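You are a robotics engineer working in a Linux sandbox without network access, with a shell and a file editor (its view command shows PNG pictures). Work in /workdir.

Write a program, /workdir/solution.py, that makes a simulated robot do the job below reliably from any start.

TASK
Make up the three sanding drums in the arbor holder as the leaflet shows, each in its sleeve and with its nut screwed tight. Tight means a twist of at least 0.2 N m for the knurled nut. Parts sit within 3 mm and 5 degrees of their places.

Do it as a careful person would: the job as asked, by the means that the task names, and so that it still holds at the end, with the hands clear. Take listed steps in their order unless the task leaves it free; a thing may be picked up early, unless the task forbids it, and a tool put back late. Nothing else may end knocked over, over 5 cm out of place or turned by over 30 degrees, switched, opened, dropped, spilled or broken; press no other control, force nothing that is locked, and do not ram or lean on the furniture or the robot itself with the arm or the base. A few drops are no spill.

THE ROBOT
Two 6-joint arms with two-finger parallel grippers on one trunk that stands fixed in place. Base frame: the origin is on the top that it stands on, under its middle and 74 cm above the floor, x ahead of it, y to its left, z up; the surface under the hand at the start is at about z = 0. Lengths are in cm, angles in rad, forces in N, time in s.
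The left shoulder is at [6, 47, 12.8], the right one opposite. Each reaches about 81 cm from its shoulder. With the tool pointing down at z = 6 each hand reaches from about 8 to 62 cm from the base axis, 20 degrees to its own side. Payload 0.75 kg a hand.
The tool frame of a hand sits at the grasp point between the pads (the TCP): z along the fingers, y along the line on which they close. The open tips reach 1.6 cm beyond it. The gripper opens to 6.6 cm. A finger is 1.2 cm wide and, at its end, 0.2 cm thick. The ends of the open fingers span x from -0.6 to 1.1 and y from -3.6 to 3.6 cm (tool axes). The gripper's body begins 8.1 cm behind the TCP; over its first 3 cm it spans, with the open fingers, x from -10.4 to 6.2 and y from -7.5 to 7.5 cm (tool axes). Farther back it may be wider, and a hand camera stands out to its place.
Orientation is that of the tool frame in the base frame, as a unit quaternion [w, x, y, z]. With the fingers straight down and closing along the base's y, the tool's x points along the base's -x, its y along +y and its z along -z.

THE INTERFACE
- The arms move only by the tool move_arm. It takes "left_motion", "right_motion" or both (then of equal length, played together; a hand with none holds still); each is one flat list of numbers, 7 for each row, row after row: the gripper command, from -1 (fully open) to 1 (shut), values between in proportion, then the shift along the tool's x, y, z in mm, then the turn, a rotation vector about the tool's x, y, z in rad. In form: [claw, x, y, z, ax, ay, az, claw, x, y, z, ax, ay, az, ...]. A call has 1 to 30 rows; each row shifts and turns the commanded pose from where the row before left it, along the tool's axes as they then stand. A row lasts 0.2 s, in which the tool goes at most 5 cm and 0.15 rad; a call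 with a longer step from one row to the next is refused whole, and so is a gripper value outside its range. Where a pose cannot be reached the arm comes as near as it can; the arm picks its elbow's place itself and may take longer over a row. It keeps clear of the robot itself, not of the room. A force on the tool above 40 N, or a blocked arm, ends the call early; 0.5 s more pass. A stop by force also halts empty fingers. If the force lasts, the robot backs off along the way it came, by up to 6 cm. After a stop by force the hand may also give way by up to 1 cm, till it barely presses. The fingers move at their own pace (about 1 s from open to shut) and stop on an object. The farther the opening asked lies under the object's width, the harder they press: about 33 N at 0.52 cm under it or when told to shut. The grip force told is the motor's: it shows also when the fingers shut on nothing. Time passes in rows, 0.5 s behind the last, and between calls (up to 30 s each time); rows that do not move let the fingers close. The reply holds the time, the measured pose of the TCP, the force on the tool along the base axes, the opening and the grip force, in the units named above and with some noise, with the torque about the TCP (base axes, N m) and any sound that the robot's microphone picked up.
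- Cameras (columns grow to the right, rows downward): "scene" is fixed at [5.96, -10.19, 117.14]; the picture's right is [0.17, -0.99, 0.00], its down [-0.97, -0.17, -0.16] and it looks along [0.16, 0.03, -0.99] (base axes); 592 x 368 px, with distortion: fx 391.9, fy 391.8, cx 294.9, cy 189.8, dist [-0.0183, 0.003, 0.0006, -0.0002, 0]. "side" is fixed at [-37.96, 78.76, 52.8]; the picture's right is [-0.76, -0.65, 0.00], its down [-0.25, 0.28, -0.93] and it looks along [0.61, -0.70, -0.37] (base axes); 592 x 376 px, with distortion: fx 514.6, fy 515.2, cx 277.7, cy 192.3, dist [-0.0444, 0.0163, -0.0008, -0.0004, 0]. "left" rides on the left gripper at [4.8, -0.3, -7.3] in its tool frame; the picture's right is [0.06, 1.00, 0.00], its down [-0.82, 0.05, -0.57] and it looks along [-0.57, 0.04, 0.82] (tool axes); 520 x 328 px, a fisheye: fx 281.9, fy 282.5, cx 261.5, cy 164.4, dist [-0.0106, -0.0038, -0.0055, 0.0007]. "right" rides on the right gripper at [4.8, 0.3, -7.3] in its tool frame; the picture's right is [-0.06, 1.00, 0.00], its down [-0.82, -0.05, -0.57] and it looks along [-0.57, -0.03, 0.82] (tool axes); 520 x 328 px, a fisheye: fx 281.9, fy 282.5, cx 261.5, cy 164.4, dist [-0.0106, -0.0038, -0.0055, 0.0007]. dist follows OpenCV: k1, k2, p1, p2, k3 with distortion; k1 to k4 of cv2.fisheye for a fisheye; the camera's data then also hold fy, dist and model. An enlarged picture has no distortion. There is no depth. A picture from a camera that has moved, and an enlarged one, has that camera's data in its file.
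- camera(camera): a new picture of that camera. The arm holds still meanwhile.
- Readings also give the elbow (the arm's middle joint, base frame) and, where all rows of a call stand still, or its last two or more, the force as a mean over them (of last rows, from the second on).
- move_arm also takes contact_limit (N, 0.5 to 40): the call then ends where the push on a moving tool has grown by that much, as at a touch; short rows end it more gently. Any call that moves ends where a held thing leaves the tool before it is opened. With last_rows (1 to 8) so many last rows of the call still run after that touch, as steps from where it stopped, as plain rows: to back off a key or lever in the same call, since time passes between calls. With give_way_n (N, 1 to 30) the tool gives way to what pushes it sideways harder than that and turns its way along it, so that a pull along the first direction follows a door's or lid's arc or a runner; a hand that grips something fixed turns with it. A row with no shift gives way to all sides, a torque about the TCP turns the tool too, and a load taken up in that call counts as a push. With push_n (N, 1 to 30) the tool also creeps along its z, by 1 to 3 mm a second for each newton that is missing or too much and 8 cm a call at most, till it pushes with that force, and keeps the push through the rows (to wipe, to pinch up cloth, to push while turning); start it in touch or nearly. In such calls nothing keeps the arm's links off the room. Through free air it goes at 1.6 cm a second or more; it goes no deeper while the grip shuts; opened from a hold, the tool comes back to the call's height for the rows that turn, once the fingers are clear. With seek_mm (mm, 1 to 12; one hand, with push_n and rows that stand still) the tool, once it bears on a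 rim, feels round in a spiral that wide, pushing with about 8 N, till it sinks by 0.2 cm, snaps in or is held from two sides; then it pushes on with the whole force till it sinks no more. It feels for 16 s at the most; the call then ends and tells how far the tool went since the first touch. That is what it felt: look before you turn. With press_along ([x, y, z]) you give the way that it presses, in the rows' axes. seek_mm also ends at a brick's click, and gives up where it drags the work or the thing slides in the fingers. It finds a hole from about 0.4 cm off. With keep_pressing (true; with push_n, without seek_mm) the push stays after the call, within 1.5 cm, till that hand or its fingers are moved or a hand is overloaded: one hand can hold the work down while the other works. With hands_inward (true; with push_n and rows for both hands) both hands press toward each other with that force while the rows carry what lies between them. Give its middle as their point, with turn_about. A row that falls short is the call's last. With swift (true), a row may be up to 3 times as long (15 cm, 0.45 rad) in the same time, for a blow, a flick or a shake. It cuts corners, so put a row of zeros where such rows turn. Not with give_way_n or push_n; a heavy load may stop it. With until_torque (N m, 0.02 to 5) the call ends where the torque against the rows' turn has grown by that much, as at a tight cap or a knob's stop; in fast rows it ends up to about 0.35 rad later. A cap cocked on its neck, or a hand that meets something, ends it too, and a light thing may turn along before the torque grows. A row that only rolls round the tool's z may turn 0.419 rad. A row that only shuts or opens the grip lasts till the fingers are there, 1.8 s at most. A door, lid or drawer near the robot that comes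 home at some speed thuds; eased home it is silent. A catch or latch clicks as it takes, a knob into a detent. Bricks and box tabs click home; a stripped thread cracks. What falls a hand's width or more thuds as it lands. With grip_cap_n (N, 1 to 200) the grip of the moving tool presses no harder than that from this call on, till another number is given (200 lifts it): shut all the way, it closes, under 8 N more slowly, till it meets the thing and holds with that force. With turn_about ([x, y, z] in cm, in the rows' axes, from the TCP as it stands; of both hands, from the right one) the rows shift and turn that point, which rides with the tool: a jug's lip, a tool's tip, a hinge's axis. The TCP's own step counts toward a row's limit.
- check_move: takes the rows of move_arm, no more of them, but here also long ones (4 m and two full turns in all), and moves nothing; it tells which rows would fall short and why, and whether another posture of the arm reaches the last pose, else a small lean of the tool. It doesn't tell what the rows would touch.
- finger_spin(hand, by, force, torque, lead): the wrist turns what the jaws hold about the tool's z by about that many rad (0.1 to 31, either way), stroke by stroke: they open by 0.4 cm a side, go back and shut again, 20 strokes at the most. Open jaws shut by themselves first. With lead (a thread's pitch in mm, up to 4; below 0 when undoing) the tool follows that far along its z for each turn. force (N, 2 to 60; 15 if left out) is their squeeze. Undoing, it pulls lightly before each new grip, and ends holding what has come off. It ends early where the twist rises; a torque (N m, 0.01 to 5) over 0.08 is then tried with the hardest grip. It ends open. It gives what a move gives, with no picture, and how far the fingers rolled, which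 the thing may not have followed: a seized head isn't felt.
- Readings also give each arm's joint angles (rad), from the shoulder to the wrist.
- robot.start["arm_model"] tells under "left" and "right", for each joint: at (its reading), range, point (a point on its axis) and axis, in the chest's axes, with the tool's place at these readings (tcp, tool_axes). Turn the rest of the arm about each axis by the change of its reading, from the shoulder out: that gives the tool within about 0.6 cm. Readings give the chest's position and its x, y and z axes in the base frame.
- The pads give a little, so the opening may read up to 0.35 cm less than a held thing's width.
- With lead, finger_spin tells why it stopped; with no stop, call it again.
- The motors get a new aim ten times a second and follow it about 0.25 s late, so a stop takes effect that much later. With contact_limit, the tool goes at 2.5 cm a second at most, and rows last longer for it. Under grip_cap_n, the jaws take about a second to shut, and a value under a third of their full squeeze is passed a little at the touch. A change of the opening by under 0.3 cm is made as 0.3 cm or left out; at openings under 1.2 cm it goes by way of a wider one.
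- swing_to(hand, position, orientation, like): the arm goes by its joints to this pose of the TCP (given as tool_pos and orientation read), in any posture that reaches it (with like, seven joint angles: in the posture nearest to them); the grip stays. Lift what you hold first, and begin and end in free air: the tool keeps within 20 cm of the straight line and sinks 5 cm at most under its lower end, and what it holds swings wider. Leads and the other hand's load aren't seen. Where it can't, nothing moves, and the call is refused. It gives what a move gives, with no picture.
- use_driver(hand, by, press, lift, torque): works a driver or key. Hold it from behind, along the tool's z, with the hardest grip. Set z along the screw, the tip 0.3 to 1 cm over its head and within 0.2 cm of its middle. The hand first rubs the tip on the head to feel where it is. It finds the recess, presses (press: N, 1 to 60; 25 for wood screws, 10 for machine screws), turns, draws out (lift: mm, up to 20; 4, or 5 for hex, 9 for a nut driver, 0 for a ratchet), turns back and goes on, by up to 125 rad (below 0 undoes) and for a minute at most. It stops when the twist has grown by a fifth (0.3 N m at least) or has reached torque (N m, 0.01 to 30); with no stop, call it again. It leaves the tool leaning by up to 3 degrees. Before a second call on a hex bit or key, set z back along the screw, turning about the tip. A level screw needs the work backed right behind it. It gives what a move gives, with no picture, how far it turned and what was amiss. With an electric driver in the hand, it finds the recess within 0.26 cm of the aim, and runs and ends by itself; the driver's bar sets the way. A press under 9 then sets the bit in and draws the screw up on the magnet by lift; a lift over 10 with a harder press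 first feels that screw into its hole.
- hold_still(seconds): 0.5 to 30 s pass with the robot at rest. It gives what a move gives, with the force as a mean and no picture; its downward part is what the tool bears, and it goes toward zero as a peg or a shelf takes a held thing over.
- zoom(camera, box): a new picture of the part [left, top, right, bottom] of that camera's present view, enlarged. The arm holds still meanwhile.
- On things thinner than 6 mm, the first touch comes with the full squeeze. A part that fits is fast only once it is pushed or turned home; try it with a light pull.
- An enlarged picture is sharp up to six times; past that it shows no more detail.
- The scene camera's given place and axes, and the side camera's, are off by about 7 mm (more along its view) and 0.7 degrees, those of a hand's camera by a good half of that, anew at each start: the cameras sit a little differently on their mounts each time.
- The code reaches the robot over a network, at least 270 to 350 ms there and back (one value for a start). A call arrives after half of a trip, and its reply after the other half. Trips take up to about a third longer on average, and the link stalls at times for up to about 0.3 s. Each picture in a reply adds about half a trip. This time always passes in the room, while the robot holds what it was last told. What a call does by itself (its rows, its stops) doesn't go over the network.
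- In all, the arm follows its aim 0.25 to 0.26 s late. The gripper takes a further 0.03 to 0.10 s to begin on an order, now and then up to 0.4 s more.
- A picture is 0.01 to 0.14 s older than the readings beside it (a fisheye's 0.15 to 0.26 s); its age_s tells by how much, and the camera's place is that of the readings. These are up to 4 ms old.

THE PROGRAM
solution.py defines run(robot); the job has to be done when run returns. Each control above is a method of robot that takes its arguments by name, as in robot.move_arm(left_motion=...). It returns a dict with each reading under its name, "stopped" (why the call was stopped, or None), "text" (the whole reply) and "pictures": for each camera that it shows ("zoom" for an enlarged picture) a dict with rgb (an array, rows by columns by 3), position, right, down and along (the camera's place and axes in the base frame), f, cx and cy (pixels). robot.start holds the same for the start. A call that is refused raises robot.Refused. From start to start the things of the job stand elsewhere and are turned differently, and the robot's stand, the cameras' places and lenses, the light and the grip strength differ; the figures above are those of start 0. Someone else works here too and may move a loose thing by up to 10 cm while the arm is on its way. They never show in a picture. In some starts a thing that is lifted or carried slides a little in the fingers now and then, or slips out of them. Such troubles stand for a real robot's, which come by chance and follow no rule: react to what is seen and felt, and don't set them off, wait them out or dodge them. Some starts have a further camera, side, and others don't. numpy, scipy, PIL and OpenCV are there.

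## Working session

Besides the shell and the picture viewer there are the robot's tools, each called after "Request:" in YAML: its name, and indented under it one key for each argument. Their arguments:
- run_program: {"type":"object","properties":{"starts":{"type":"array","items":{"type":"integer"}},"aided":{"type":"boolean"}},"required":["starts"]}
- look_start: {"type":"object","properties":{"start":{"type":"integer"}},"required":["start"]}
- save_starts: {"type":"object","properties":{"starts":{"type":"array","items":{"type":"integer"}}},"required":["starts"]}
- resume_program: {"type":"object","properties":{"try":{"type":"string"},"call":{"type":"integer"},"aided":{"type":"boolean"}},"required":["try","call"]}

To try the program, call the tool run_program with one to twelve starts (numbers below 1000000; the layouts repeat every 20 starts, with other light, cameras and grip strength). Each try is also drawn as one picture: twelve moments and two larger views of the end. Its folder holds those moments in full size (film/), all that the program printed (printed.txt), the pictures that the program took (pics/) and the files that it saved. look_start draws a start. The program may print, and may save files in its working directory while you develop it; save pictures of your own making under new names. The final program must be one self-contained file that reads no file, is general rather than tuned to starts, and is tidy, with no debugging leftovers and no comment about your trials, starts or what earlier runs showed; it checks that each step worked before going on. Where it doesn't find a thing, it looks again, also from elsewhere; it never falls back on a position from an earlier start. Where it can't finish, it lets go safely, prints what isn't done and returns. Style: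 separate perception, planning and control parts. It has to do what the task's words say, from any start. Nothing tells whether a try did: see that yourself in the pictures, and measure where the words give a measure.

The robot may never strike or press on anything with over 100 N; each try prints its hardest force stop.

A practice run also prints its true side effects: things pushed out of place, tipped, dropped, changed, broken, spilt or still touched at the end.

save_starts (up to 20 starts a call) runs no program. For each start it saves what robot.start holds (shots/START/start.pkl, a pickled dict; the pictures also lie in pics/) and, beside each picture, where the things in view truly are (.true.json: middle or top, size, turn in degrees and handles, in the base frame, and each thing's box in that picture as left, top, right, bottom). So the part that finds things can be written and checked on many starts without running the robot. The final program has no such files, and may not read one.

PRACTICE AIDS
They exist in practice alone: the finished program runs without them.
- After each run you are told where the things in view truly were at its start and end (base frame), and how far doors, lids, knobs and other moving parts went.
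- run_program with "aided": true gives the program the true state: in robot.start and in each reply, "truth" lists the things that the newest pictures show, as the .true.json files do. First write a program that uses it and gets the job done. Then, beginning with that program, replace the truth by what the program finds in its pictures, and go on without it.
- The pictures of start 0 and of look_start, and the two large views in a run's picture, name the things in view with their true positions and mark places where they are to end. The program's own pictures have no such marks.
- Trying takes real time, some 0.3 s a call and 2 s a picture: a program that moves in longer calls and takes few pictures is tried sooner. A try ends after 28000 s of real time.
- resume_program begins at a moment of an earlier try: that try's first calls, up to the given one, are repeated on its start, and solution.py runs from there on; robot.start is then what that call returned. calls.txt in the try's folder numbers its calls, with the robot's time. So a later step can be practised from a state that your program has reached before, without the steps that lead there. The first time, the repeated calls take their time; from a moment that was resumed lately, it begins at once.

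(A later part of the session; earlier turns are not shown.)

```bash
cd /workdir && cat src/c_vision.py src/e_survey.py
```

```text
# ======================================================================================
# Perception: pictures and the fitting of shapes to them
# ======================================================================================

class Picture:
    """A picture with its lens; 'given' is the camera's pose as told, 'pose' the best known one."""

    def __init__(self, shot):
        self.colours = cv2.GaussianBlur(np.asarray(shot['rgb'], np.float32), (0, 0), 0.7)
        axes = np.array([shot['right'], shot['down'], shot['along']], float).T
        self.given = self.pose = Pose(shot['position'], Rotation.from_matrix(axes).as_matrix())
        self.focal = np.array([shot['f'], shot.get('fy', shot['f'])], float)
        self.centre = np.array([shot['cx'], shot['cy']], float)
        self.size = np.array(self.colours.shape[1::-1])
        self.fisheye = shot.get('model') == 'fisheye'
        self.dist = shot.get('dist')
        self.screens, self.grains = [], {}
        colours = self.colours[::4, ::4].reshape(-1, 3)
        self.table = np.median(colours[warmth(colours) < np.percentile(warmth(colours), 6) + 0.06], axis=0)

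    def tint(self, colours):
        """How much warmer colours are than the table, which is the bluest thing in view."""
        return warmth(colours) - warmth(self.table)

    def project(self, points):
        local = self.pose.inner(points)
        x, y, z = local[..., 0], local[..., 1], local[..., 2]
        if self.fisheye:
            radius = np.hypot(x, y) + 1e-9
            angle = np.minimum(np.arctan2(radius, z), 1.5)
            gain = angle * np.polyval([*self.dist[::-1], 1], angle ** 2) / radius
            x, y = x * gain, y * gain
        else:
            x, y = x / np.maximum(z, 1e-3), y / np.maximum(z, 1e-3)
            if self.dist is not None:
                k1, k2, p1, p2, k3 = self.dist
                r2 = np.minimum(x * x + y * y, 2.0)
                gain = 1 + r2 * (k1 + r2 * (k2 + r2 * k3))
                x, y = (x * gain + 2 * p1 * x * y + p2 * (r2 + 2 * x * x),
                        y * gain + 2 * p2 * x * y + p1 * (r2 + 2 * y * y))
        return np.stack([x, y], axis=-1) * self.focal + self.centre

    def scale_at(self, point):
        """Pixels per cm at a point."""
        return self.focal[0] / np.linalg.norm(point - self.pose.p, axis=-1)

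    def holds(self, pixels, margin=0):
        return np.all((pixels >= margin) & (pixels <= self.size - 1 - margin), axis=-1)

    def sees(self, points, ignored=None):
        """Which points are in the picture and not behind a known thing."""
        seen = self.holds(self.project(points), 3)
        for shape, pose in self.screens:
            if shape is not ignored:
                seen &= ~shape.hides(pose.inner(self.pose.p), pose.inner(points), 0.12)
        return seen

    def grain(self, sigma, faint):
        """The directions of the picture's edges, blurred by sigma pixels."""
        if (sigma, faint) not in self.grains:
            self.grains[sigma, faint] = cv2.GaussianBlur(edge_directions(self.colours, faint), (0, 0), sigma)
        return self.grains[sigma, faint]

    def box_round(self, points, margin):
        """The part of the picture that holds the points, for an enlargement."""
        pixels = self.project(points)
        low = np.clip(pixels.min(0) - margin, 0, self.size - 21)
        high = np.clip(pixels.max(0) + margin, low + 20, self.size)
        return [float(v) for v in (*low, *high)]


def sample(image, pixels):
    """The image's values at a two-dimensional array of pixel places."""
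    chunks = [cv2.remap(image, np.ascontiguousarray(pixels[k:k + 30000], np.float32), None,
                        cv2.INTER_LINEAR, borderMode=cv2.BORDER_REPLICATE)
              for k in range(0, len(pixels), 30000)]
    return np.concatenate(chunks)


def edge_directions(colours, faint):
    """At each pixel a vector at twice the angle of the edge's normal, about 1 long unless it is faint."""
    shades = np.log(colours + 25)
    dx, dy = (cv2.Sobel(shades, cv2.CV_32F, *order) for order in ((1, 0), (0, 1)))
    tensor = np.dstack([(dx * dx - dy * dy).sum(-1), (2 * dx * dy).sum(-1)])
    return tensor / (np.linalg.norm(tensor, axis=-1, keepdims=True) + faint)


def warmth(colours):
    """How much redder than blue colours are."""
    return (colours[..., 0] - colours[..., 2]) / (colours[..., 0] + colours[..., 2] + 10)


def edge_normals(picture, pose, outline):
    """Where the outline's points show, and the outward normals of its edges there."""
    pixels = picture.project(pose.outer(outline.points))
    along = picture.project(pose.outer(outline.points + outline.along * 0.01)) - pixels
    normals = unit(np.c_[-along[:, 1], along[:, 0]])
    out = picture.project(pose.outer(outline.points + outline.outward * 0.01)) - pixels
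    return pixels, normals * np.where(np.sum(normals * out, axis=1) < 0, -1, 1)[:, None]


def match_edges(picture, pose, outline, reach):
    """Finds, within reach (pixels) of each outline point, the edge that answers to its cue."""
    pixels, normals = edge_normals(picture, pose, outline)
    offsets = span(reach + 4, 0.5)
    places = pixels[:, None] + offsets[:, None] * normals[:, None]
    along = np.c_[-normals[:, 1], normals[:, 0]][:, None]
    profile = sum(sample(picture.colours, places + k * along) for k in (-1, 0, 1)) / 3
    inside, outside = profile[:, :-12], profile[:, 12:]
    step = profile[:, 8:-4] - profile[:, 4:-8]
    offsets, places = offsets[6:-6], places[:, 6:-6]
    cue = outline.cue[:, None]
    brighter = step.mean(-1)
    strength = np.select([cue == ANY_EDGE, cue == WOOD_EDGE],
                         [np.linalg.norm(step, axis=-1) / math.sqrt(3), -brighter], brighter)
    fitting = np.select(
        [cue == WOOD_EDGE, cue == HOLE_EDGE],
        [(picture.tint(inside) > 0.17) & (picture.tint(outside) < 0.1) & (warmth(inside) > warmth(outside) + 0.13),
         inside.mean(-1) < 0.6 * outside.mean(-1)], True)
    before, here, after = strength[:, :-2], strength[:, 1:-1], strength[:, 2:]
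    level = (inside.mean(-1) + outside.mean(-1))[:, 1:-1] / 2
    peak = ((here >= before) & (here > after) & (here > 2.0 + 0.025 * level) & fitting[:, 1:-1]
            & picture.holds(places[:, 1:-1], 3))
    merit = np.where(peak, np.sqrt(np.abs(here)) / (1 + (offsets[1:-1] / reach) ** 2), 0)
    rows, best = np.arange(len(pixels)), merit.argmax(axis=1)
    a, b, c = before[rows, best], here[rows, best], after[rows, best]
    offset = offsets[1:-1][best] + 0.25 * np.clip((a - c) / (a - 2 * b + c - 1e-6), -1, 1)
    return pixels + normals * offset[:, None], normals, peak[rows, best]


@dataclass
class Fit:
    """A fitted pose, what the pictures alone tell about it, and how well they bear it out."""
    pose: Pose
    information: np.ndarray
    gradient: np.ndarray
    expected: int
    found: int

    @property
    def support(self):
        return self.found / max(self.expected, 1)


def visible_outline(picture, shape, pose):
    outline = shape.outline(pose.inner(picture.pose.p))
    return outline[picture.sees(pose.outer(outline.points), CORES.get(shape))]


def certainty(picture, shape, fit, least):
    """A fit's support, taken as smaller where less than this share of the shape is in sight."""
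    return fit.found / max(fit.expected, least * len(shape.outline(fit.pose.inner(picture.pose.p)).cue), 1)


def fit_shape(pictures, shape, start, spread, reaches, prior=None):
    """Fits a shape's pose to the edges in the pictures.

    spread: how far the pose may be from the prior (six sigmas along the shape's axes, or a
    covariance); reaches: how far (cm) edges are looked for, round by round.
    """
    spread = np.asarray(spread, float)
    stiffness = np.linalg.inv(spread if spread.ndim == 2 else np.diag(spread ** 2))
    prior, pose = prior or start, start
    fit = Fit(pose, np.zeros((6, 6)), np.zeros(6), 0, 0)
    for reach in reaches:
        matches, expected = [], 0
        for picture in pictures:
            outline = visible_outline(picture, shape, pose)
            if len(outline.cue):
                scale = np.median(picture.scale_at(pose.outer(outline.points)))
                width = max(2.0, reach * scale)
                edges, normals, found = match_edges(picture, pose, outline, width)
                matches.append((picture, outline.points[found], edges[found], normals[found], width))
                expected += len(found)
        if sum(len(m[1]) for m in matches) < 8:
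            return Fit(pose, np.zeros((6, 6)), np.zeros(6), expected, 0)
        widths = np.concatenate([np.full(len(m[1]), m[4]) for m in matches])

        def misses(at):
            return np.concatenate([np.sum((pic.project(at.outer(points)) - edges) * normals, axis=1)
                                   for pic, points, edges, normals, _ in matches])

        for _ in range(4):
            miss = misses(pose)
            slope = np.stack([misses(pose.nudged(k * 1e-4)) - miss for k in np.eye(6)], 1) * 1e4
            weight = 1 / (1 + (miss / (0.25 * widths)) ** 2) / (0.35 * widths) ** 2
            information, gradient = slope.T @ (slope * weight[:, None]), slope.T @ (miss * weight)
            step = np.linalg.solve(information + stiffness, stiffness @ pose.step_to(prior) - gradient)
            pose = pose.nudged(step)
        close = np.abs(miss + slope @ step) < np.maximum(1.0, 0.4 * widths)
        fit = Fit(pose, information, gradient + information @ step, expected, int(close.sum()))
    return fit


def edge_scores(picture, shape, pose, steps, blur, faint=0.15, count=150):
    """How well the shape's edges lie on the picture's, for each nudge of the pose."""
    outline = visible_outline(picture, shape, pose)
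    if len(outline.cue) < 10:
        return np.zeros(len(steps))
    outline = outline[::max(1, len(outline.cue) // count)]
    _, normals = edge_normals(picture, pose, outline)
    sigma = max(0.6, blur * np.median(picture.scale_at(pose.outer(outline.points))))
    tensor = picture.grain(round(sigma, 1), faint)
    doubled = np.c_[normals[:, 0] ** 2 - normals[:, 1] ** 2, 2 * normals[:, 0] * normals[:, 1]]
    pixels = picture.project(pose.outer(nudge_points(outline.points, steps)))
    return np.mean(np.sum(sample(tensor, pixels) * doubled, axis=-1) * picture.holds(pixels), axis=1)


def nudge_points(points, steps):
    """The points as they lie after each of the nudges."""
    turns = Rotation.from_rotvec(steps[:, 3:]).as_matrix()
    return points @ turns.transpose(0, 2, 1) + steps[:, None, :3]


def nudge_grid(x=(0,), y=(0,), z=(0,), about_x=(0,), about_y=(0,), about_z=(0,)):
    return np.stack(np.meshgrid(x, y, z, about_x, about_y, about_z), axis=-1).reshape(-1, 6).astype(float)


def best_fit(picture, shape, guess, steps, blur, spread, tries=3):
    """Fits the shape at a guess and at the most promising of its nudges, and gives the best fit."""
    scores, starts = edge_scores(picture, shape, guess, steps, blur), [guess]
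    ends = nudge_points(np.array([UP * 0, UP * shape.height]), steps)
    for _ in range(tries):
        best = int(scores.argmax())
        starts.append(guess.nudged(steps[best]))
        scores[np.linalg.norm(ends - ends[best], axis=-1).max(axis=1) < 2.5 * blur] = -1
    reaches = np.maximum((2 * blur, blur, 0.05, 0.03), shape.roughness)
    return max((fit_shape([picture], shape, start, spread, reaches, guess) for start in starts),
               key=lambda fit: fit.found)


def locate_standing(picture, shape, guess, reach, height_doubt=0.15, lean_doubt=0.004):
    """Fits a part that stands upright within reach of a guess."""
    step = max(0.06, reach / 20)
    steps = nudge_grid(x=span(reach, step), y=span(reach, step))
    return best_fit(picture, shape, guess, steps, step,
                    (reach, reach, height_doubt, lean_doubt, lean_doubt, 1e-4))


def locate_in_berth(picture, shape, berth):
    """Fits a part that is in its berth, or part of the way in."""
    steps = nudge_grid(x=span(0.3, 0.1), y=span(0.3, 0.1), z=np.arange(-0.8, berth.depth, 0.1))
    return best_fit(picture, shape, berth.pose, steps, 0.06, (0.15, 0.15, 2.0, 0.02, 0.02, 1e-4), 5)


def all_ways_up(shape, step=0.17):
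    """Poses of a shape at all tilts and headings, each resting on z = 0 with its middle over the origin."""
    for tilt in np.linspace(0, math.pi, 2 * round(math.pi / 2 / step) + 1):
        count = max(1, round(2 * math.pi * math.sin(tilt) / step))
        yield from (flat_pose(0, 0, 0, 2 * math.pi * k / count) @ shape.resting(tilt) for k in range(count))


def shift_scores(pictures, shape, pose, shifts, blur):
    """How well the shape's edges lie on those of all pictures, for each shift of the pose."""
    steps = shifts @ np.kron(np.eye(2), pose.R)
    scores = sum(edge_scores(picture, shape, pose, steps, blur, count=40) for picture in pictures)
    return scores.max(), pose.nudged(steps[scores.argmax()])


def locate_loose(pictures, shape, places):
    """The (certainty, pose) of a part that rests anyhow on or near one of the places, seen from several sides."""
    shifts = nudge_grid(x=span(1.8, 0.3), y=span(1.8, 0.3), z=span(0.8, 0.4))
    guesses = sorted((shift_scores(pictures, shape, stance.shifted(place), shifts, 0.2)
                      for stance in all_ways_up(shape) for place in places), key=lambda guess: -guess[0])
    reaches = np.maximum((0.4, 0.25, 0.15, 0.1, 0.1), shape.roughness)
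    found = []
    for _, guess in guesses[:24]:
        pose = fit_shape(pictures, shape, guess, (0.5, 0.5, 0.5, 0.15, 0.15, 1e-4), reaches).pose
        fits = [fit_shape([picture], shape, pose, (0.04, 0.04, 0.04, 0.01, 0.01, 1e-4),
                          np.maximum((0.1, 0.05), shape.roughness)) for picture in pictures]
        found.append((np.mean([certainty(picture, shape, fit, 0.6) for picture, fit in zip(pictures, fits)]), pose))
    trace('   loose', np.array([f[0] for f in found]), np.array([g[0] for g in guesses[:24]]))
    return max(found, key=lambda entry: entry[0])


def locate_resting(picture, shape, guesses, reach):
    """Fits a part that rests on the table, any way up, within reach of one of the guesses."""
    step, starts = max(0.08, reach / 12), []
    shifts = nudge_grid(x=span(reach, step), y=span(reach, step))
    for guess in guesses:
        steps = shifts @ np.kron(np.eye(2), guess.R)
        scores = edge_scores(picture, shape, guess, steps, step)
        starts.append((scores.max(), guess.nudged(steps[scores.argmax()])))
    fits = []
    for _, start in sorted(starts, key=lambda entry: -entry[0])[:8]:
        axes = np.kron(np.eye(2), start.R)
        spread = axes.T @ np.diag(np.square((0.5, 0.5, 0.2, 0.01, 0.01, 0.1))) @ axes
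        fits.append(fit_shape([picture], shape, start, spread, np.maximum((0.3, 0.15, 0.08, 0.05), shape.roughness)))
    return max(fits, key=lambda fit: certainty(picture, shape, fit, 0.7))


def locate_held(picture, shape, guess, pivot, width):
    """Fits a part between the fingers, which close along its y at the pivot's height.

    width: 1 for a search round the guess, more for a part that may have slid far.
    """
    step = 0.1 * math.sqrt(width)
    steps = nudge_grid(x=span(0.4 * width, step), z=span(width, step), about_y=span(0.21 * width, 0.3 * step))
    steps[:, 0] -= pivot * np.sin(steps[:, 4])
    steps[:, 2] += pivot * (1 - np.cos(steps[:, 4]))
    swing = np.eye(6)
    swing[0, 4], swing[1, 3] = -pivot, pivot
    doubt = (0.2 * width, 0.04, 0.3 * width, 0.008, 0.08 * width, 1e-4)
    return best_fit(picture, shape, guess, steps, 0.5 * step, swing @ np.diag(np.square(doubt)) @ swing.T, 6)


SHANK_TURNS = np.radians(np.arange(-30, 30, 1.5))


def shank_scores(picture, pose):
    """How well a held arbor's hexagon shows at each of the turns."""
    scores = []
    for turn in SHANK_TURNS:
        steps = nudge_grid(y=span(0.02, 0.01), z=span(0.12, 0.02)) @ np.kron(np.eye(2), rot_z(turn))
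        scores.append(edge_scores(picture, Shank, pose.nudged((0, 0, 0, 0, 0, turn)), steps, 0.0, 0.02).max())
    return np.array(scores)
# ======================================================================================
# Perception: what stands on the table
# ======================================================================================

WORK_LOW, WORK_HIGH = np.array([-10.0, -58.0]), np.array([70.0, 58.0])


def ground_grid(low, high, step, height):
    """Points of a level plane; rows run along x and columns along y."""
    xs, ys = (np.arange(a, b, step) for a, b in zip(low, high))
    return np.stack(np.meshgrid(xs, ys, [height], indexing='ij'), axis=-1)[:, :, 0]


def seen_ground(picture, height):
    """Points of the work area that lie in a picture."""
    points = ground_grid(WORK_LOW, WORK_HIGH, 1.0, height).reshape(-1, 3)
    return points[picture.holds(picture.project(points))]


def tile_boxes(picture, width=50.0, overlap=9.0):
    """Overlapping parts of a picture, each about so many cm wide, that cover the work area."""
    pixels = picture.project(seen_ground(picture, 2.0))
    scale = picture.focal[0] / picture.pose.p[2]
    size, lap = width * scale * picture.size / picture.size[0], overlap * scale
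    corners = itertools.product(*(np.linspace(a, b - side, math.ceil((b - a - lap) / (side - lap)))
                                  for a, b, side in zip(pixels.min(0), pixels.max(0), size)))
    return [[float(v) for v in (*corner, *(corner + size))] for corner in corners
            if np.any(np.all(np.abs(pixels - corner - size / 2) < size / 2 - lap, axis=1))]


def find_patch(picture, mask, height, half, sides):
    """The score and pose of the level rectangle that the mask fills best, but not beyond these sides."""
    step, gap, band = 0.25, 2, 6
    rows, columns = (int(round(h / step)) for h in half)
    boxes = {'inside': (-rows, rows, -columns, columns),
             'near': (-rows - gap - band, -rows - gap, -columns, columns),
             'far': (rows + gap, rows + gap + band, -columns, columns),
             'right': (-rows, rows, -columns - gap - band, -columns - gap),
             'left': (-rows, rows, columns + gap, columns + gap + band)}
    edge_x, edge_y = rows + gap + band, columns + gap + band
    grid, best = ground_grid(WORK_LOW + (15, 0), WORK_HIGH, step, height), (-1.0, None)
    for yaw in span(0.45, 0.025):
        points = flat_pose(0, 0, 0, yaw).outer(grid)
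        pixels = picture.project(points)
        sums = cv2.integral(sample(mask.astype(np.float32), pixels) * picture.holds(pixels))

        def corner(x, y):
            return sums[edge_x + x:sums.shape[0] - edge_x + x, edge_y + y:sums.shape[1] - edge_y + y]

        means = {name: (corner(x1, y1) - corner(x0, y1) - corner(x1, y0) + corner(x0, y0)) / (x1 - x0) / (y1 - y0)
                 for name, (x0, x1, y0, y1) in boxes.items()}
        beyond = np.array([means[side] for side in sides])
        scores = means['inside'] - (beyond.max(0) + beyond.mean(0)) / 2
        x, y = np.unravel_index(scores.argmax(), scores.shape)
        if scores[x, y] > best[0]:
            best = scores[x, y], flat_pose(*points[x + edge_x, y + edge_y, :2] - step / 2, 0.0, yaw)
    return best


def find_furniture(picture):
    """Rough poses of the holder, the rack and the leaflet; None for what does not show."""
    tint, light = picture.tint(picture.colours), picture.colours.sum(-1) / picture.table.sum()
    wood, paper = (tint > 0.2) & (light > 0.9), (tint > 0.06) & (light > 1.25)
    width = int(2.6 * picture.focal[0] / picture.pose.p[2]) | 1
    closed = cv2.morphologyEx(np.uint8(wood), cv2.MORPH_CLOSE, np.ones((width, width)))
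    poses = []
    for block, mask in ((HOLDER, wood), (RACK, closed)):
        score, pose = find_patch(picture, mask, block.high[2] - 0.5, (block.high - block.low)[:2] / 2,
                                 ('near', 'far', 'left', 'right'))
        trace('patch', score, pose)
        poses.append(pose @ Pose(-(block.high + block.low) * (0.5, 0.5, 0)) if score > 0.45 else None)
    score, pose = find_patch(picture, paper, 0.0, (1.0, LEAFLET.high[1]), ('near', 'left', 'right'))
    trace('patch', score, pose)
    return poses + [pose @ Pose((-1.3, 0, 0), rot_y(LEAFLET_LEAN)) if score > 0.45 else None]


def locate_block(picture, block, guess, height_doubt):
    """Fits a block that stands on the table."""
    return fit_shape([picture], block, guess, (1, 1, height_doubt, 1e-4, 1e-4, 0.05), (1.2, 0.7, 0.4, 0.2, 0.12))


def ring_kernels(radius, step):
    """Filters that answer to a circle's edge in a field of doubled edge directions."""
    x, y = np.meshgrid(*[span(radius + 2 * step, step)] * 2)
    weight = np.exp(-0.5 * ((np.hypot(x, y) - radius) / (0.6 * step)) ** 2)
    angle = 2 * np.arctan2(y, x)
    return [(weight * part(angle) / weight.sum()).astype(np.float32) for part in (np.cos, np.sin)]


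def ring_peaks(picture, shapes, step=0.1):
    """(shape, foot) wherever the rings on top of one of the shapes seem to show."""
    peaks = []
    for height in {shape.height for shape in shapes}:
        ground = seen_ground(picture, height)[:, :2]
        if len(ground) < 20:
            continue
        grid = ground_grid(ground.min(0) - 1, ground.max(0) + 1, step, height)
        pixels = picture.project(grid)
        grain = edge_directions(sample(picture.colours, pixels), 0.15) * picture.holds(pixels)[..., None]
        for shape in shapes:
            if shape.height == height:
                radii = [radius for z, radius in shape.rings if z > height - 0.35]
                scores = sum(cv2.filter2D(np.float32(grain[..., k]), -1, kernel) for radius in radii
                             for k, kernel in enumerate(ring_kernels(radius, step))) / len(radii)
                tops = np.argwhere((scores > 0.25) & (scores >= cv2.dilate(scores, np.ones((15, 15)))))
                tops = sorted(map(tuple, tops), key=lambda top: -scores[top])[:6]
                peaks += [(shape, grid[top] - UP * height) for top in tops]
    return peaks


def colours_agree(picture, part):
    """Whether a standing part has the colours of its kind on top, and the table round it."""
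    def circle(radius, height=part.shape.height):
        pixels = picture.project(part.pose.outer(ring_edge(radius, height, 0.2).points))
        return sample(picture.colours, pixels[:, None])[:, 0]

    def shade(radius):
        return np.median(circle(radius).sum(-1)) / picture.table.sum()

    def tint(radius):
        return np.median(picture.tint(circle(radius)))

    if np.mean(picture.tint(circle(part.shape.radius + 0.8, 0.0)) < 0.07) < 0.25:
        return False
    rim = max(tint(radius) for radius in part.shape.radius - np.arange(0.1, 0.45, 0.1))
    if part.kind == 'drum':
        return rim < 0.25 and tint(0.8) > 0.05 and shade(0.2) < 0.7 * shade(0.8) and shade(0.8) < 1.0
    if part.kind == 'nut':
        return tint(0.8) > 0.4 and shade(0.8) > 0.55 and shade(0.2) < 0.85 * shade(0.8)
    return rim > 0.25 and shade(part.shape.bore - 0.3) < shade(part.shape.bore + 0.1)


def standing_sightings(picture, bench):
    """(certainty, shape, pose) of missing parts that seem to stand upright on the table."""
    sightings, kinds = [], {part.shape: part for part in bench.missing() if part.kind != 'arbor'}
    for shape, foot in ring_peaks(picture, list(kinds)):
        if bench.clearance(foot + UP * 0.7) > shape.radius - 0.6 and colours_agree(
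                picture, replace(kinds[shape], pose=Pose(foot))):
            fit = fit_shape([picture], shape, Pose(foot), (0.3, 0.3, 0.1, 1e-3, 1e-3, 1e-4),
                            (0.25, 0.15, 0.1 + shape.roughness))
            sightings.append((certainty(picture, shape, fit, 0.85), shape, fit.pose))
    return sightings


def changed_spots(before, after, bench, step=0.25):
    """Points, 2 cm over the table, at which something unknown has turned up between two sets of tiles."""
    def contrast(picture, colours):
        shades = np.log(picture.colours + 25) - np.log(colours + 25)
        return np.abs(cv2.GaussianBlur(shades - np.median(shades, axis=(0, 1)), (0, 0), 1.2)).max(axis=-1)

    grid = ground_grid(WORK_LOW, WORK_HIGH, step, 2.0)
    new = np.zeros(grid.shape[:2], bool)
    for old, picture in zip(before, after):
        surroundings = cv2.medianBlur(np.uint8(picture.colours), 151).astype(np.float32)
        pixels = picture.project(grid)
        novelty = np.minimum(contrast(picture, old.colours), contrast(picture, surroundings))
        new |= (sample(novelty, pixels) > 0.2) & picture.holds(pixels)
    known = [(shape, pose) for shape, pose in bench.solids() if shape not in (HOLDER, RACK)]
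    for shape, pose in known + [(ARBOR, slot.pose) for slot in bench.slots]:
        new[new.copy()] = ~shape.hides(pose.inner(after[0].pose.p), pose.inner(grid[new]), 0.5)
    _, labels = cv2.connectedComponents(cv2.dilate(np.uint8(new), np.ones((3, 3))))
    blobs = [grid[new & (labels == label)] for label in range(1, labels.max() + 1)]
    trace('blobs', [(*blob.mean(0)[:2].round(), len(blob) * step ** 2) for blob in blobs if len(blob) > 8])
    return [blob.mean(axis=0) for blob in blobs if 1.0 < len(blob) * step ** 2 < 90]


def note_sightings(sightings, bench):
    """Gives missing parts the free places on the table at which they were seen, the surest first."""
    for sureness, shape, pose in sorted(sightings, key=lambda sighting: -sighting[0]):
        takers = [part for part in bench.missing() if part.shape is shape]
        room = bench.clearance(pose.outer(shape.middle) * (1, 1, 0) + UP * 0.7)
        if sureness > 0.6 and takers and room > shape.radius - 0.6:
            takers[0].pose = pose
            trace('found', takers[0], pose, sureness)


def note_berthed(picture, bench):
    """Looks for the missing parts in the rack and on the holder."""
    for part in bench.missing():
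        fits = [locate_in_berth(picture, part.shape, berth) for berth in bench.berths(part)]
        for fit in fits:
            trace('   berthed', part, fit.pose, certainty(picture, part.shape, fit, 0.7))
            if part.pose is None and certainty(picture, part.shape, fit, 0.7) > 0.62:
                bench.note(part, fit.pose)
```

```bash
cd /workdir && cat src/d_arm.py src/f_plan.py
```

```text
# ======================================================================================
# Perception: where an arm and its camera truly are
# ======================================================================================

class Linkage:
    """The kinematics of one arm as its motors read it, with six joint angles."""

    MOVING = [0, 1, 3, 4, 5, 6]
    FLANGE = np.array([[0.0, 0, 1], [0, 1, 0], [-1, 0, 0]])

    def __init__(self, start, side):
        model = start['arm_model'][side]
        points, axes = np.array(model['point']), np.array(model['axis'])
        at = np.array(model['at'])[self.MOVING]
        mirror = np.sign(axes[0, 2])
        self.signs = np.array([mirror, 1, 1, mirror, 1, mirror])
        self.limits = np.sort(np.array(model['range'])[self.MOVING] * self.signs[:, None], axis=1)
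        self.shoulder = points[1] + np.array(start['chest position'])
        self.upper_arm = (points[3] - points[1]) @ (rot_z(at[0] * mirror) @ rot_y(at[1]))
        self.forearm = np.linalg.norm(points[5] - points[3])
        self.hand = np.linalg.norm(np.array(model['tcp']) - points[5])
        self.upper_length = np.linalg.norm(self.upper_arm)
        self.crank = math.atan2(self.upper_arm[0], self.upper_arm[2])

    def elbow(self, q):
        return self.shoulder + rot_z(q[0]) @ rot_y(q[1]) @ self.upper_arm

    def tool(self, q):
        forearm = rot_z(q[0]) @ rot_y(q[1] + q[2] - math.pi / 2)
        axes = forearm @ rot_x(q[3]) @ rot_y(q[4]) @ rot_x(q[5]) @ self.FLANGE
        return Pose(self.elbow(q) + forearm[:, 0] * self.forearm + axes[:, 2] * self.hand, axes)

    def joints(self, tool):
        """The elbow-up joint angles of a tool pose, or None out of reach."""
        wrist = tool.p - tool.R[:, 2] * self.hand - self.shoulder
        out, far, upper = math.hypot(wrist[0], wrist[1]), np.linalg.norm(wrist), self.upper_length
        if not 5 < far < upper + self.forearm:
            return None
        lean = (math.atan2(out, wrist[2])
                - math.acos((upper ** 2 + far ** 2 - self.forearm ** 2) / (2 * upper * far)))
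        waist, lift = math.atan2(wrist[1], wrist[0]), lean - self.crank
        bend = math.atan2(out - upper * math.sin(lean), wrist[2] - upper * math.cos(lean)) - lift
        m = (rot_z(waist) @ rot_y(lift + bend - math.pi / 2)).T @ tool.R @ self.FLANGE.T
        return np.array([waist, lift, bend, math.atan2(m[1, 0], -m[2, 0]),
                         math.acos(min(1.0, max(-1.0, m[0, 0]))), math.atan2(m[0, 1], m[0, 2])])

    def jacobian(self, q, point=(0, 0, 0)):
        """How a point that rides with the tool moves with each joint."""
        here = self.tool(q).outer(point)
        return np.array([self.tool(q + k * 1e-5).outer(point) - here for k in np.eye(6)]).T * 1e5

    def read(self, angles, position):
        """Joint angles from a reading, sharpened by the more finely read tool position."""
        q = np.array(angles)[self.MOVING] * self.signs
        slope = self.jacobian(q)
        return q + slope.T @ np.linalg.solve(slope @ slope.T + 150 * np.eye(3),
                                             np.array(position) - self.tool(q).p)


class Calibration:
    """The true poses of a tool and its camera, from the joint readings.

    The unknowns are the pose of the arm's foot, the joints' zero errors, the sag of the links
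    and the seat of the camera.  They are fitted to all views of the holder so far.
    """

    FOOT, ZEROS, SEAT, SAG = slice(0, 6), slice(6, 12), slice(12, 18), slice(18, 21)
    SPREAD = np.r_[2.0, 2.0, 0.5, 0.005, 0.005, 0.03, 0.001, 0.02, 0.02, 0.06, 0.06, 0.06,
                   0.5, 0.5, 0.5, 0.008, 0.008, 0.008, 0.01, 0.01, 0.01]
    SCATTER = np.diag(np.r_[[0.012] * 3, [0.0005] * 3] ** 2)

    def __init__(self, linkage, mount):
        self.linkage, self.mount = linkage, mount
        self.values = np.zeros(len(self.SPREAD))
        self.covariance = np.diag(self.SPREAD ** 2)
        self.views = []

    def joint_errors(self, q, values):
        upper, fore = math.sin(q[1] + self.linkage.crank), math.sin(q[1] + q[2])
        hand = math.sin(q[1] + q[2] + q[4])
        sag = values[self.SAG]
        return values[self.ZEROS] + [0, sag[0] * (upper - 0.5), sag[1] * (fore - 1), 0, sag[2] * hand, 0]

    def foot(self, values):
        shoulder = Pose(self.linkage.shoulder)
        return shoulder.nudged(values[self.FOOT]) @ shoulder.inverse()

    def tool(self, q, values=None):
        values = self.values if values is None else values
        return self.foot(values) @ self.linkage.tool(q + self.joint_errors(q, values))

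    def seat(self, values=None):
        """The camera's pose in the tool frame."""
        return self.mount.nudged((self.values if values is None else values)[self.SEAT])

    def camera(self, q, values=None):
        return self.tool(q, values) @ self.seat(values)

    def joints(self, tool):
        """The readings at which the tool truly has this pose, or None out of reach."""
        true = self.linkage.joints(self.foot(self.values).inverse() @ tool)
        if true is None:
            return None
        return true - self.joint_errors(true - self.values[self.ZEROS], self.values)

    def joints_of(self, picture):
        return self.linkage.joints(picture.given @ self.mount.inverse())

    def spread_of(self, q, thing):
        """The covariance of where a thing that stands at a known pose seems to be."""
        seen = self.camera(q).inverse() @ thing
        slope = np.array([thing.step_to(self.camera(q, self.values + k * 1e-5) @ seen)
                          for k in np.eye(len(self.values))]).T * 1e5
        return slope @ self.covariance @ slope.T

    def add_view(self, q, holder, fit):
        """Takes in a fit of the holder, made with the camera's pose as known so far."""
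        information = fit.information + 0.01 * np.eye(6)
        seen = self.camera(q).inverse() @ fit.pose
        lever = self.lever(seen)
        covariance = np.linalg.inv(information) + lever @ self.SCATTER @ lever.T
        variances, directions = np.linalg.eigh(covariance)
        whiten = (directions / np.sqrt(np.maximum(variances, 1e-9))).T
        self.views.append((q, seen, holder, whiten, np.linalg.solve(information, fit.gradient)))
        self.refit()

    @staticmethod
    def lever(seen):
        """How a nudge of the camera shows as a nudge of a thing that it sees."""
        return np.array([seen.step_to(Pose().nudged(k * 1e-5) @ seen) for k in np.eye(6)]).T * 1e5

    def misses(self, values):
        each = [whiten @ (seen.step_to(self.camera(q, values).inverse() @ holder) + offset)
                for q, seen, holder, whiten, offset in self.views]
        return np.concatenate([*each, values / self.SPREAD])

    def refit(self):
        result = least_squares(self.misses, self.values, x_scale=self.SPREAD, loss='soft_l1',
                               f_scale=3.0, max_nfev=5)
        self.values = result.x
        self.covariance = np.linalg.inv(result.jac.T @ result.jac + np.diag(0.1 / self.SPREAD ** 2))


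# ======================================================================================
# Planning: grasps and ways
# ======================================================================================

@dataclass(frozen=True)
class Grip:
    """A way to hold a part."""
    height: float       # of the grasp point over the part's foot
    pad: tuple          # the grasp point in the tool frame
    pitch: float        # of the tool while the part is upright
    dislike: float = 0.0

    def tool(self, stance, yaw):
        """The tool's pose that holds a part which has this pose."""
        axes = hand_down(0.0, self.pitch)
        return turned_to(stance, yaw) @ Pose(UP * self.height - axes @ self.pad, axes)

    def headroom(self, shape, stance):
        """How far the part's top is over the grasp point."""
        return stance.outer(shape.surface)[:, 2].max() - stance.outer(UP * self.height)[2]


@dataclass(frozen=True)
class Handling:
    """How a kind of part is taken."""
    width: float        # room left beside the part by each open finger
    force: float        # of the grip, N
    grips: tuple        # for an upright part, the best first


def ranked_grips(height, pad, pitches, lean=0.0, dislike=0.0):
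    return tuple(Grip(height + lean * abs(math.sin(pitch)), pad, pitch, dislike + 0.25 * rank)
                 for rank, pitch in enumerate(pitches))


def barrel_grips(height):
    """Grips for a drum or a sleeve: round its upper half, or by its rim where there is little room."""
    return (ranked_grips(height, (0.28, 0, 0.5), (0.2, 0.35, 0.05, 0.5, 0.65, -0.15))
            + ranked_grips(4.3, (0.28, 0, 1.0), (0.05, 0.2, -0.15, 0.4, -0.35), dislike=1.5))


def turning_grips(shape):
    """Grips with the fingertips, at all pitches, for a part that has to be turned over."""
    return [Grip(shape.height / 2, (0.28, 0, 1.3), float(pitch)) for pitch in span(math.pi, math.pi / 60)[1:]]


HANDLING = {
    'arbor': Handling(1.0, 40, ranked_grips(5.9, (0.28, 0, 0.5), (0.35, 0.5, 0.2, 0.65))),
    'drum': Handling(0.9, 10, barrel_grips(3.4)),
    'sleeve': Handling(0.9, 6, barrel_grips(3.2)),
    'nut': Handling(0.8, 20, ranked_grips(0.3, (0.25, 0, 1.6), (0.0, 0.2, 0.4, 0.6, -0.2, -0.4, 0.8, -0.6), 0.55)),
}
SCREWING_GRIP = HANDLING['nut'].grips[0]
YAW_OFFSETS = sorted(span(2.6, 0.26), key=abs)
GRIPPER_BODY = np.concatenate([block_points(*block) for block in GRIPPER_BLOCKS])
FINE_FINGER = np.array([[np.interp(-z, -FINGER[:, 0], column) for column in FINGER.T]
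                        for z in np.linspace(FINGER[0, 0], FINGER[-1, 0], 12)])


def grasp_width(part):
    return 2 * float(np.interp(0.6 * part.shape.height, part.shape.heights, part.shape.radii))


def opening_for(part):
    return min(FULL_GAP, grasp_width(part) + 2 * HANDLING[part.kind].width)


class Planner:
    """Finds poses and ways for one arm that keep clear of what is on the bench."""

    def __init__(self, calibration, bench):
        self.calibration, self.linkage, self.bench = calibration, calibration.linkage, bench
        self.base = flat_pose(*self.linkage.shoulder[:2])

    def bearing(self, point):
        return math.atan2(point[1] - self.base.p[1], point[0] - self.base.p[0])

    def joints(self, tool):
        """The joints for a tool pose, or None if it needs an awkward posture."""
        q = self.calibration.joints(tool)
        if q is None:
            return None
        low, high = self.linkage.limits.T
        handy = 0.45 < q[2] < 2.75 and abs(q[3]) < 1.3 and q[4] > 0.4 and q[1] > -0.95
        return q if handy and np.all((q > low + 0.1) & (q < high - 0.1)) else None

    def room(self, tool, gap, without=(), load=None):
        """The least distance of the hand and its load from anything, beyond a safety margin.

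        Within the margin it is the share of the margin that is used up, down to -1 at a touch.
        """
        fingers = np.concatenate([finger_points(gap, side, FINE_FINGER) for side in (-1, 1)])
        local = np.concatenate([fingers, GRIPPER_BODY] + ([] if load is None else [load]))
        margins = np.interp(-local[:, 2], (0, 8), (0.3, 1.2))
        points = tool.outer(local)
        spare = points[:, 2] + 0.22 - margins
        spare = np.maximum(spare, 5 * spare)
        for shape, pose in self.bench.solids(without) + [(ARM_BASE, self.base)]:
            if shape.distance(pose.inner(tool.p)) < 30:
                spare = np.minimum(spare, shape.distance(pose.inner(points)) - margins)
        return np.where(spare < 0, spare / margins, spare).min()

    def cost(self, tool, rise, gap, without):
        """How awkward it is to come straight down to a pose from this far above; None if it can't be."""
        if tool.R[2, 2] > -0.45:
            return None
        postures = [self.joints(tool.raised(height)) for height in (0, rise)]
        if any(q is None for q in postures):
            return None
        room = min(self.room(tool.raised(height), gap, without) for height in np.linspace(0, rise, 3))
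        if room < -0.55:
            return None
        stretch = max(0.0, 0.9 - postures[1][2]) + max(0.0, postures[0][2] - 2.4)
        return 1.5 * max(0.0, 1.0 - room) + 8 * max(0.0, -room) + 1.5 * stretch + 0.5 * abs(postures[0][3])

    def yaw_offsets(self, stance):
        """The turns from the arm's bearing at which a part can be held; across its axis, if it lies."""
        x, y, z = stance.R[:, 2]
        heading = math.atan2(y, x) - self.bearing(stance.p)
        return YAW_OFFSETS if abs(z) > 0.7 else sorted((wrap(heading), wrap(heading + math.pi)), key=abs)

    def approaches(self, part, stance, grip, rise, without, leeway=0.0):
        """The (cost, yaw) at which the part can be held at a pose, the best first.

        With a leeway, the hand must be free to turn so far to either side.
        """
        found, stance = [], stance.raised(max(0.0, -stance.outer(part.shape.surface)[:, 2].min()))
        for offset in self.yaw_offsets(stance):
            if found and 0.3 * abs(offset) > min(found)[0] + 0.3:
                break
            yaw = self.bearing(stance.p) + offset
            costs = [self.cost(grip.tool(stance, yaw + turn), rise, opening_for(part), without)
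                     for turn in {-leeway, 0.0, leeway}]
            if None not in costs:
                found.append((np.mean(costs) + 0.3 * abs(offset), yaw))
        return sorted(found)

    def pickups(self, part, grip, stance):
        return self.approaches(part, stance, grip, grip.headroom(part.shape, stance) + 3.0, [part])

    def placings(self, part, grip, berth):
        if not berth.size:
            return self.pickups(part, grip, berth.pose)
        if part.kind == 'nut' and grip is not SCREWING_GRIP:
            return []
        return self.approaches(part, berth.pose, grip, berth.depth + 1.2,
                               [part, *self.bench.stack(berth.size).values()], 0.55 if part.kind == 'arbor' else 0.0)

    def lifted(self, q, height):
        """The joints with the tool at least so high, drawn in as far as that needs."""
        tool = self.calibration.tool(q)
        inward = -rot_z(self.bearing(tool.p))[:, 0]
        for back in range(0, 16, 2):
            raised = self.joints(tool.raised(max(0.0, height - tool.p[2])).shifted(inward * back))
            if raised is not None:
                return raised
        return q

    def folded(self, bearing, reach=27):
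        """The joints with the hand high and drawn in, fingers down, at a bearing from the shoulder."""
        place = self.linkage.shoulder + rot_z(bearing) @ (reach, 0, 12)
        return self.linkage.joints(Pose(place, hand_down(bearing)))

    def way(self, start, goal, gap, without=(), load=None):
        """Joint waypoints from start to goal: the lowest way that keeps a good distance, or None."""
        def room(q):
            return self.room(self.calibration.tool(q), gap, without, load)

        def shortfall(waypoints):
            worst = 0.0
            for a, b in zip([start, *waypoints], waypoints):
                for q in np.linspace(a, b, int(np.abs((b - a) * (50, 50, 45, 22, 22, 10)).max() / 1.5) + 2):
                    place = self.calibration.tool(q).p
                    wanted = min(2.0, *(r - 0.3 + 0.2 * np.linalg.norm(place - p) for p, r in ends))
                    worst = max(worst, wanted - room(q))
            return worst

        ends = [(self.calibration.tool(q).p, room(q)) for q in (start, goal)]
        levels = (16, 19, 22) if self.bench.missing() else (10, 13, 16, 19, 22)
        ways = [[self.lifted(start, z), self.lifted(goal, z), goal] for z in levels]
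        detours = [[self.folded(start[0]), self.folded(goal[0])]]
        detours += [[self.folded((start[0] + goal[0]) / 2 + turn, reach)]
                    for turn in (0, 0.3, -0.3, 0.6, -0.6) for reach in (27, 36, 45)]
        ways += [[self.lifted(start, 20), *detour, self.lifted(goal, 20), goal] for detour in detours]
        shortfalls = []
        for waypoints in ways:
            shortfalls.append(shortfall(waypoints))
            if shortfalls[-1] <= 0:
                break
        return ways[int(np.argmin(shortfalls))] if min(shortfalls) < 1.5 else None

    def viewpoint(self, target, yaw, pitch, distance):
        """The tool's pose that has the target in the clear part of its camera's view."""
        axes = hand_down(yaw, pitch)
        return Pose(target - axes @ (self.calibration.mount.p + distance * np.array([-0.34, 0, 0.94])), axes)

    def lookout(self, target, turn=0.0):
        """A posture that shows a place on the table from well above, turned aside if it can be; or None."""
        offsets = sorted(span(1.4, 0.7), key=lambda offset: abs(abs(offset) - turn))
        for distance, pitch, offset in itertools.product((26, 22), (0.0, -0.3, 0.3, 0.6), offsets):
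            tool = self.viewpoint(target, self.bearing(target) + offset, pitch, distance)
            q = self.joints(tool)
            if q is not None and self.room(tool, FULL_GAP) > 2.5:
                return q
        return None

    def lookouts(self, target, count):
        """Postures that show a place from well above: the steepest first, then from sides far apart."""
        views, chosen = [], []
        for offset, pitch, distance in itertools.product(span(1.4, 0.35), (-0.3, 0.0, 0.3), (22, 26)):
            tool = self.viewpoint(target, self.bearing(target) + offset, pitch, distance)
            q, eye = self.joints(tool), tool.outer(self.calibration.mount.p)
            if q is not None and self.room(tool, FULL_GAP) > 2.5:
                hidden = self.bench.clearance(np.linspace(target, eye, 30)[3:]).min() < 0.5
                views.append((unit(eye - target), 0.05 * abs(offset) + 0.5 * hidden, q))

        def merit(view):
            sight, flaw, _ = view
            return min((np.linalg.norm(sight - other[0]) for other in chosen), default=sight[2]) - flaw

        while views and len(chosen) < count:
            chosen.append(max(views, key=merit))
        return [q for _, _, q in chosen]

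    def calibration_views(self):
        """Postures that show the holder from many sides, the plainest first."""
        views = []
        for offset, pitch, y, distance in itertools.product((0, 0.6, -0.6, 1.3, -1.3), (0.2, -0.15, 0.55),
                                                            (0, 6, -6), (26, 21)):
            target = self.bench.holder.outer((0, y, HOLDER_TOP))
            tool = self.viewpoint(target, self.bearing(target) + offset, pitch, distance)
            q = self.joints(tool)
            if q is not None and self.room(tool, FULL_GAP) > 3.0:
                views.append(q)
        return views


@dataclass
class Errand:
    """One carry of a part by one arm to a berth, where the hand will have a yaw."""
    cost: float
    side: str
    part: Part
    grip: Grip
    berth: Berth
    yaw: float


def cheapest(errands):
    return min(filter(None, errands), key=lambda errand: errand.cost, default=None)


def takings(planners, part, stance, grips):
    """The (cost, side, grip) with which the part can be taken from a pose; dearer where that went wrong."""
    ways = []
    for side, grip in itertools.product(planners, grips):
        pickups = planners[side].pickups(part, grip, stance)
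        if pickups:
            ways.append((pickups[0][0] + grip.dislike + 0.6 * part.mishaps.count((side, grip)), side, grip))
    return ways


def errand_to(planners, part, ways, berth):
    """The best carry to a berth that begins in one of these ways, or None."""
    errands = []
    for cost, side, grip in ways:
        placings = planners[side].placings(part, grip, berth)
        if placings:
            errands.append(Errand(cost + placings[0][0], side, part, grip, berth, placings[0][1]))
    return cheapest(errands)


def free_spots(bench, part):
    """Places between the arms where a part can stand well apart from all else, the roomiest first."""
    spots = np.array([(x, y, 0.0) for x in range(10, 50, 3) for y in range(-30, 31, 3)])
    room = bench.clearance(spots + UP, [part])
    merit = np.minimum(room, 8) - 0.15 * np.abs(spots[:, 1]) - 0.1 * spots[:, 0]
    return [spots[k] for k in np.argsort(-merit) if room[k] > part.shape.radius + 2.5]


def relay(planners, part, ways, berths, onward):
    """A carry to one of the berths, from which onward() knows the next carry; or None."""
    errands = []
    for berth in berths if ways else ():
        errand = errand_to(planners, part, ways, berth)
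        sequel = errand and onward(berth.pose)
        if sequel:
            errands.append(replace(errand, cost=errand.cost + sequel.cost + 2.5))
        if len(errands) >= 4:
            break
    return cheapest(errands)


def fitting_errand(planners, bench, part, size):
    """The next carry of an upright part towards its seat: straight there, or first to a handier spot."""
    grips, berth = HANDLING[part.kind].grips, bench.berth(part.kind, size)

    def direct(stance):
        return errand_to(planners, part, takings(planners, part, stance, grips), berth)

    errand = direct(part.pose)
    if part.kind == 'arbor' or (errand and errand.cost < 3.0):
        return errand
    spots = [Berth(Pose(spot)) for spot in free_spots(bench, part)]
    return cheapest((errand, relay(planners, part, takings(planners, part, part.pose, grips), spots, direct)))


def righting_errand(planners, bench, part):
    """The next carry of a fallen part: to stand it up, or first to lay it where that can be done."""
    grips, spots = turning_grips(part.shape), free_spots(bench, part)[:60:4]
    upright = bench.free_slots(part) if part.kind == 'arbor' else [Berth(Pose(spot)) for spot in spots]

    def stand_up(stance):
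        ways = takings(planners, part, stance, grips)
        return cheapest(errand_to(planners, part, ways, berth) for berth in upright)

    def lay_down(stance):
        lying = [Berth(flat_pose(*spot, k * math.pi / 4) @ part.shape.lying()) for spot in spots for k in range(8)]
        return relay(planners, part, takings(planners, part, stance, grips), lying, stand_up)

    def bring_out(stance):
        roomier = [Berth(stance.shifted((spot - stance.p) * (1, 1, 0))) for spot in spots[:4]]
        return relay(planners, part, takings(planners, part, stance, grips), roomier, lay_down)

    return stand_up(part.pose) or lay_down(part.pose) or bring_out(part.pose)


def choose_errand(planners, bench, kind):
    """The next carry of this kind of part: the easiest for the set that is hardest to serve; fallen parts last."""
    loose = [part for part in bench.parts if part.kind == kind and not part.fitted]
    options = [cheapest(fitting_errand(planners, bench, part, size)
                        for part in loose if part.size in ('', size) and not part.fallen)
               for size in bench.lacking(kind)]
    errand = (max(filter(None, options), key=lambda errand: (bool(errand.berth.size), errand.cost), default=None)
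              or cheapest(righting_errand(planners, bench, part) for part in loose if part.fallen))
    if errand is None:
        raise Impasse(f'the arms have no way to take the {loose[0]}')
    return errand


def search_targets(bench, strays):
    """Places to look at: where something unknown shows or a part could sit, then all over the table."""
    lost = np.array([part.last_place for part in bench.missing()])
    berths = [berth.pose.p for part in bench.missing() for berth in bench.berths(part)]
    grid = [np.array([x, y, 0.0]) for x in range(2, 60, 11) for y in range(-48, 49, 12)]
    targets = []
    for places in ([*strays, *berths], grid):
        for place in sorted(places, key=lambda place: np.linalg.norm((lost - place)[:, :2], axis=1).min()):
            if (bench.furniture[LEAFLET].inner(place)[0] < 5
                    and all(np.linalg.norm(place - target) > 3.5 for target in targets)):
                targets.append(place)
    return targets
```

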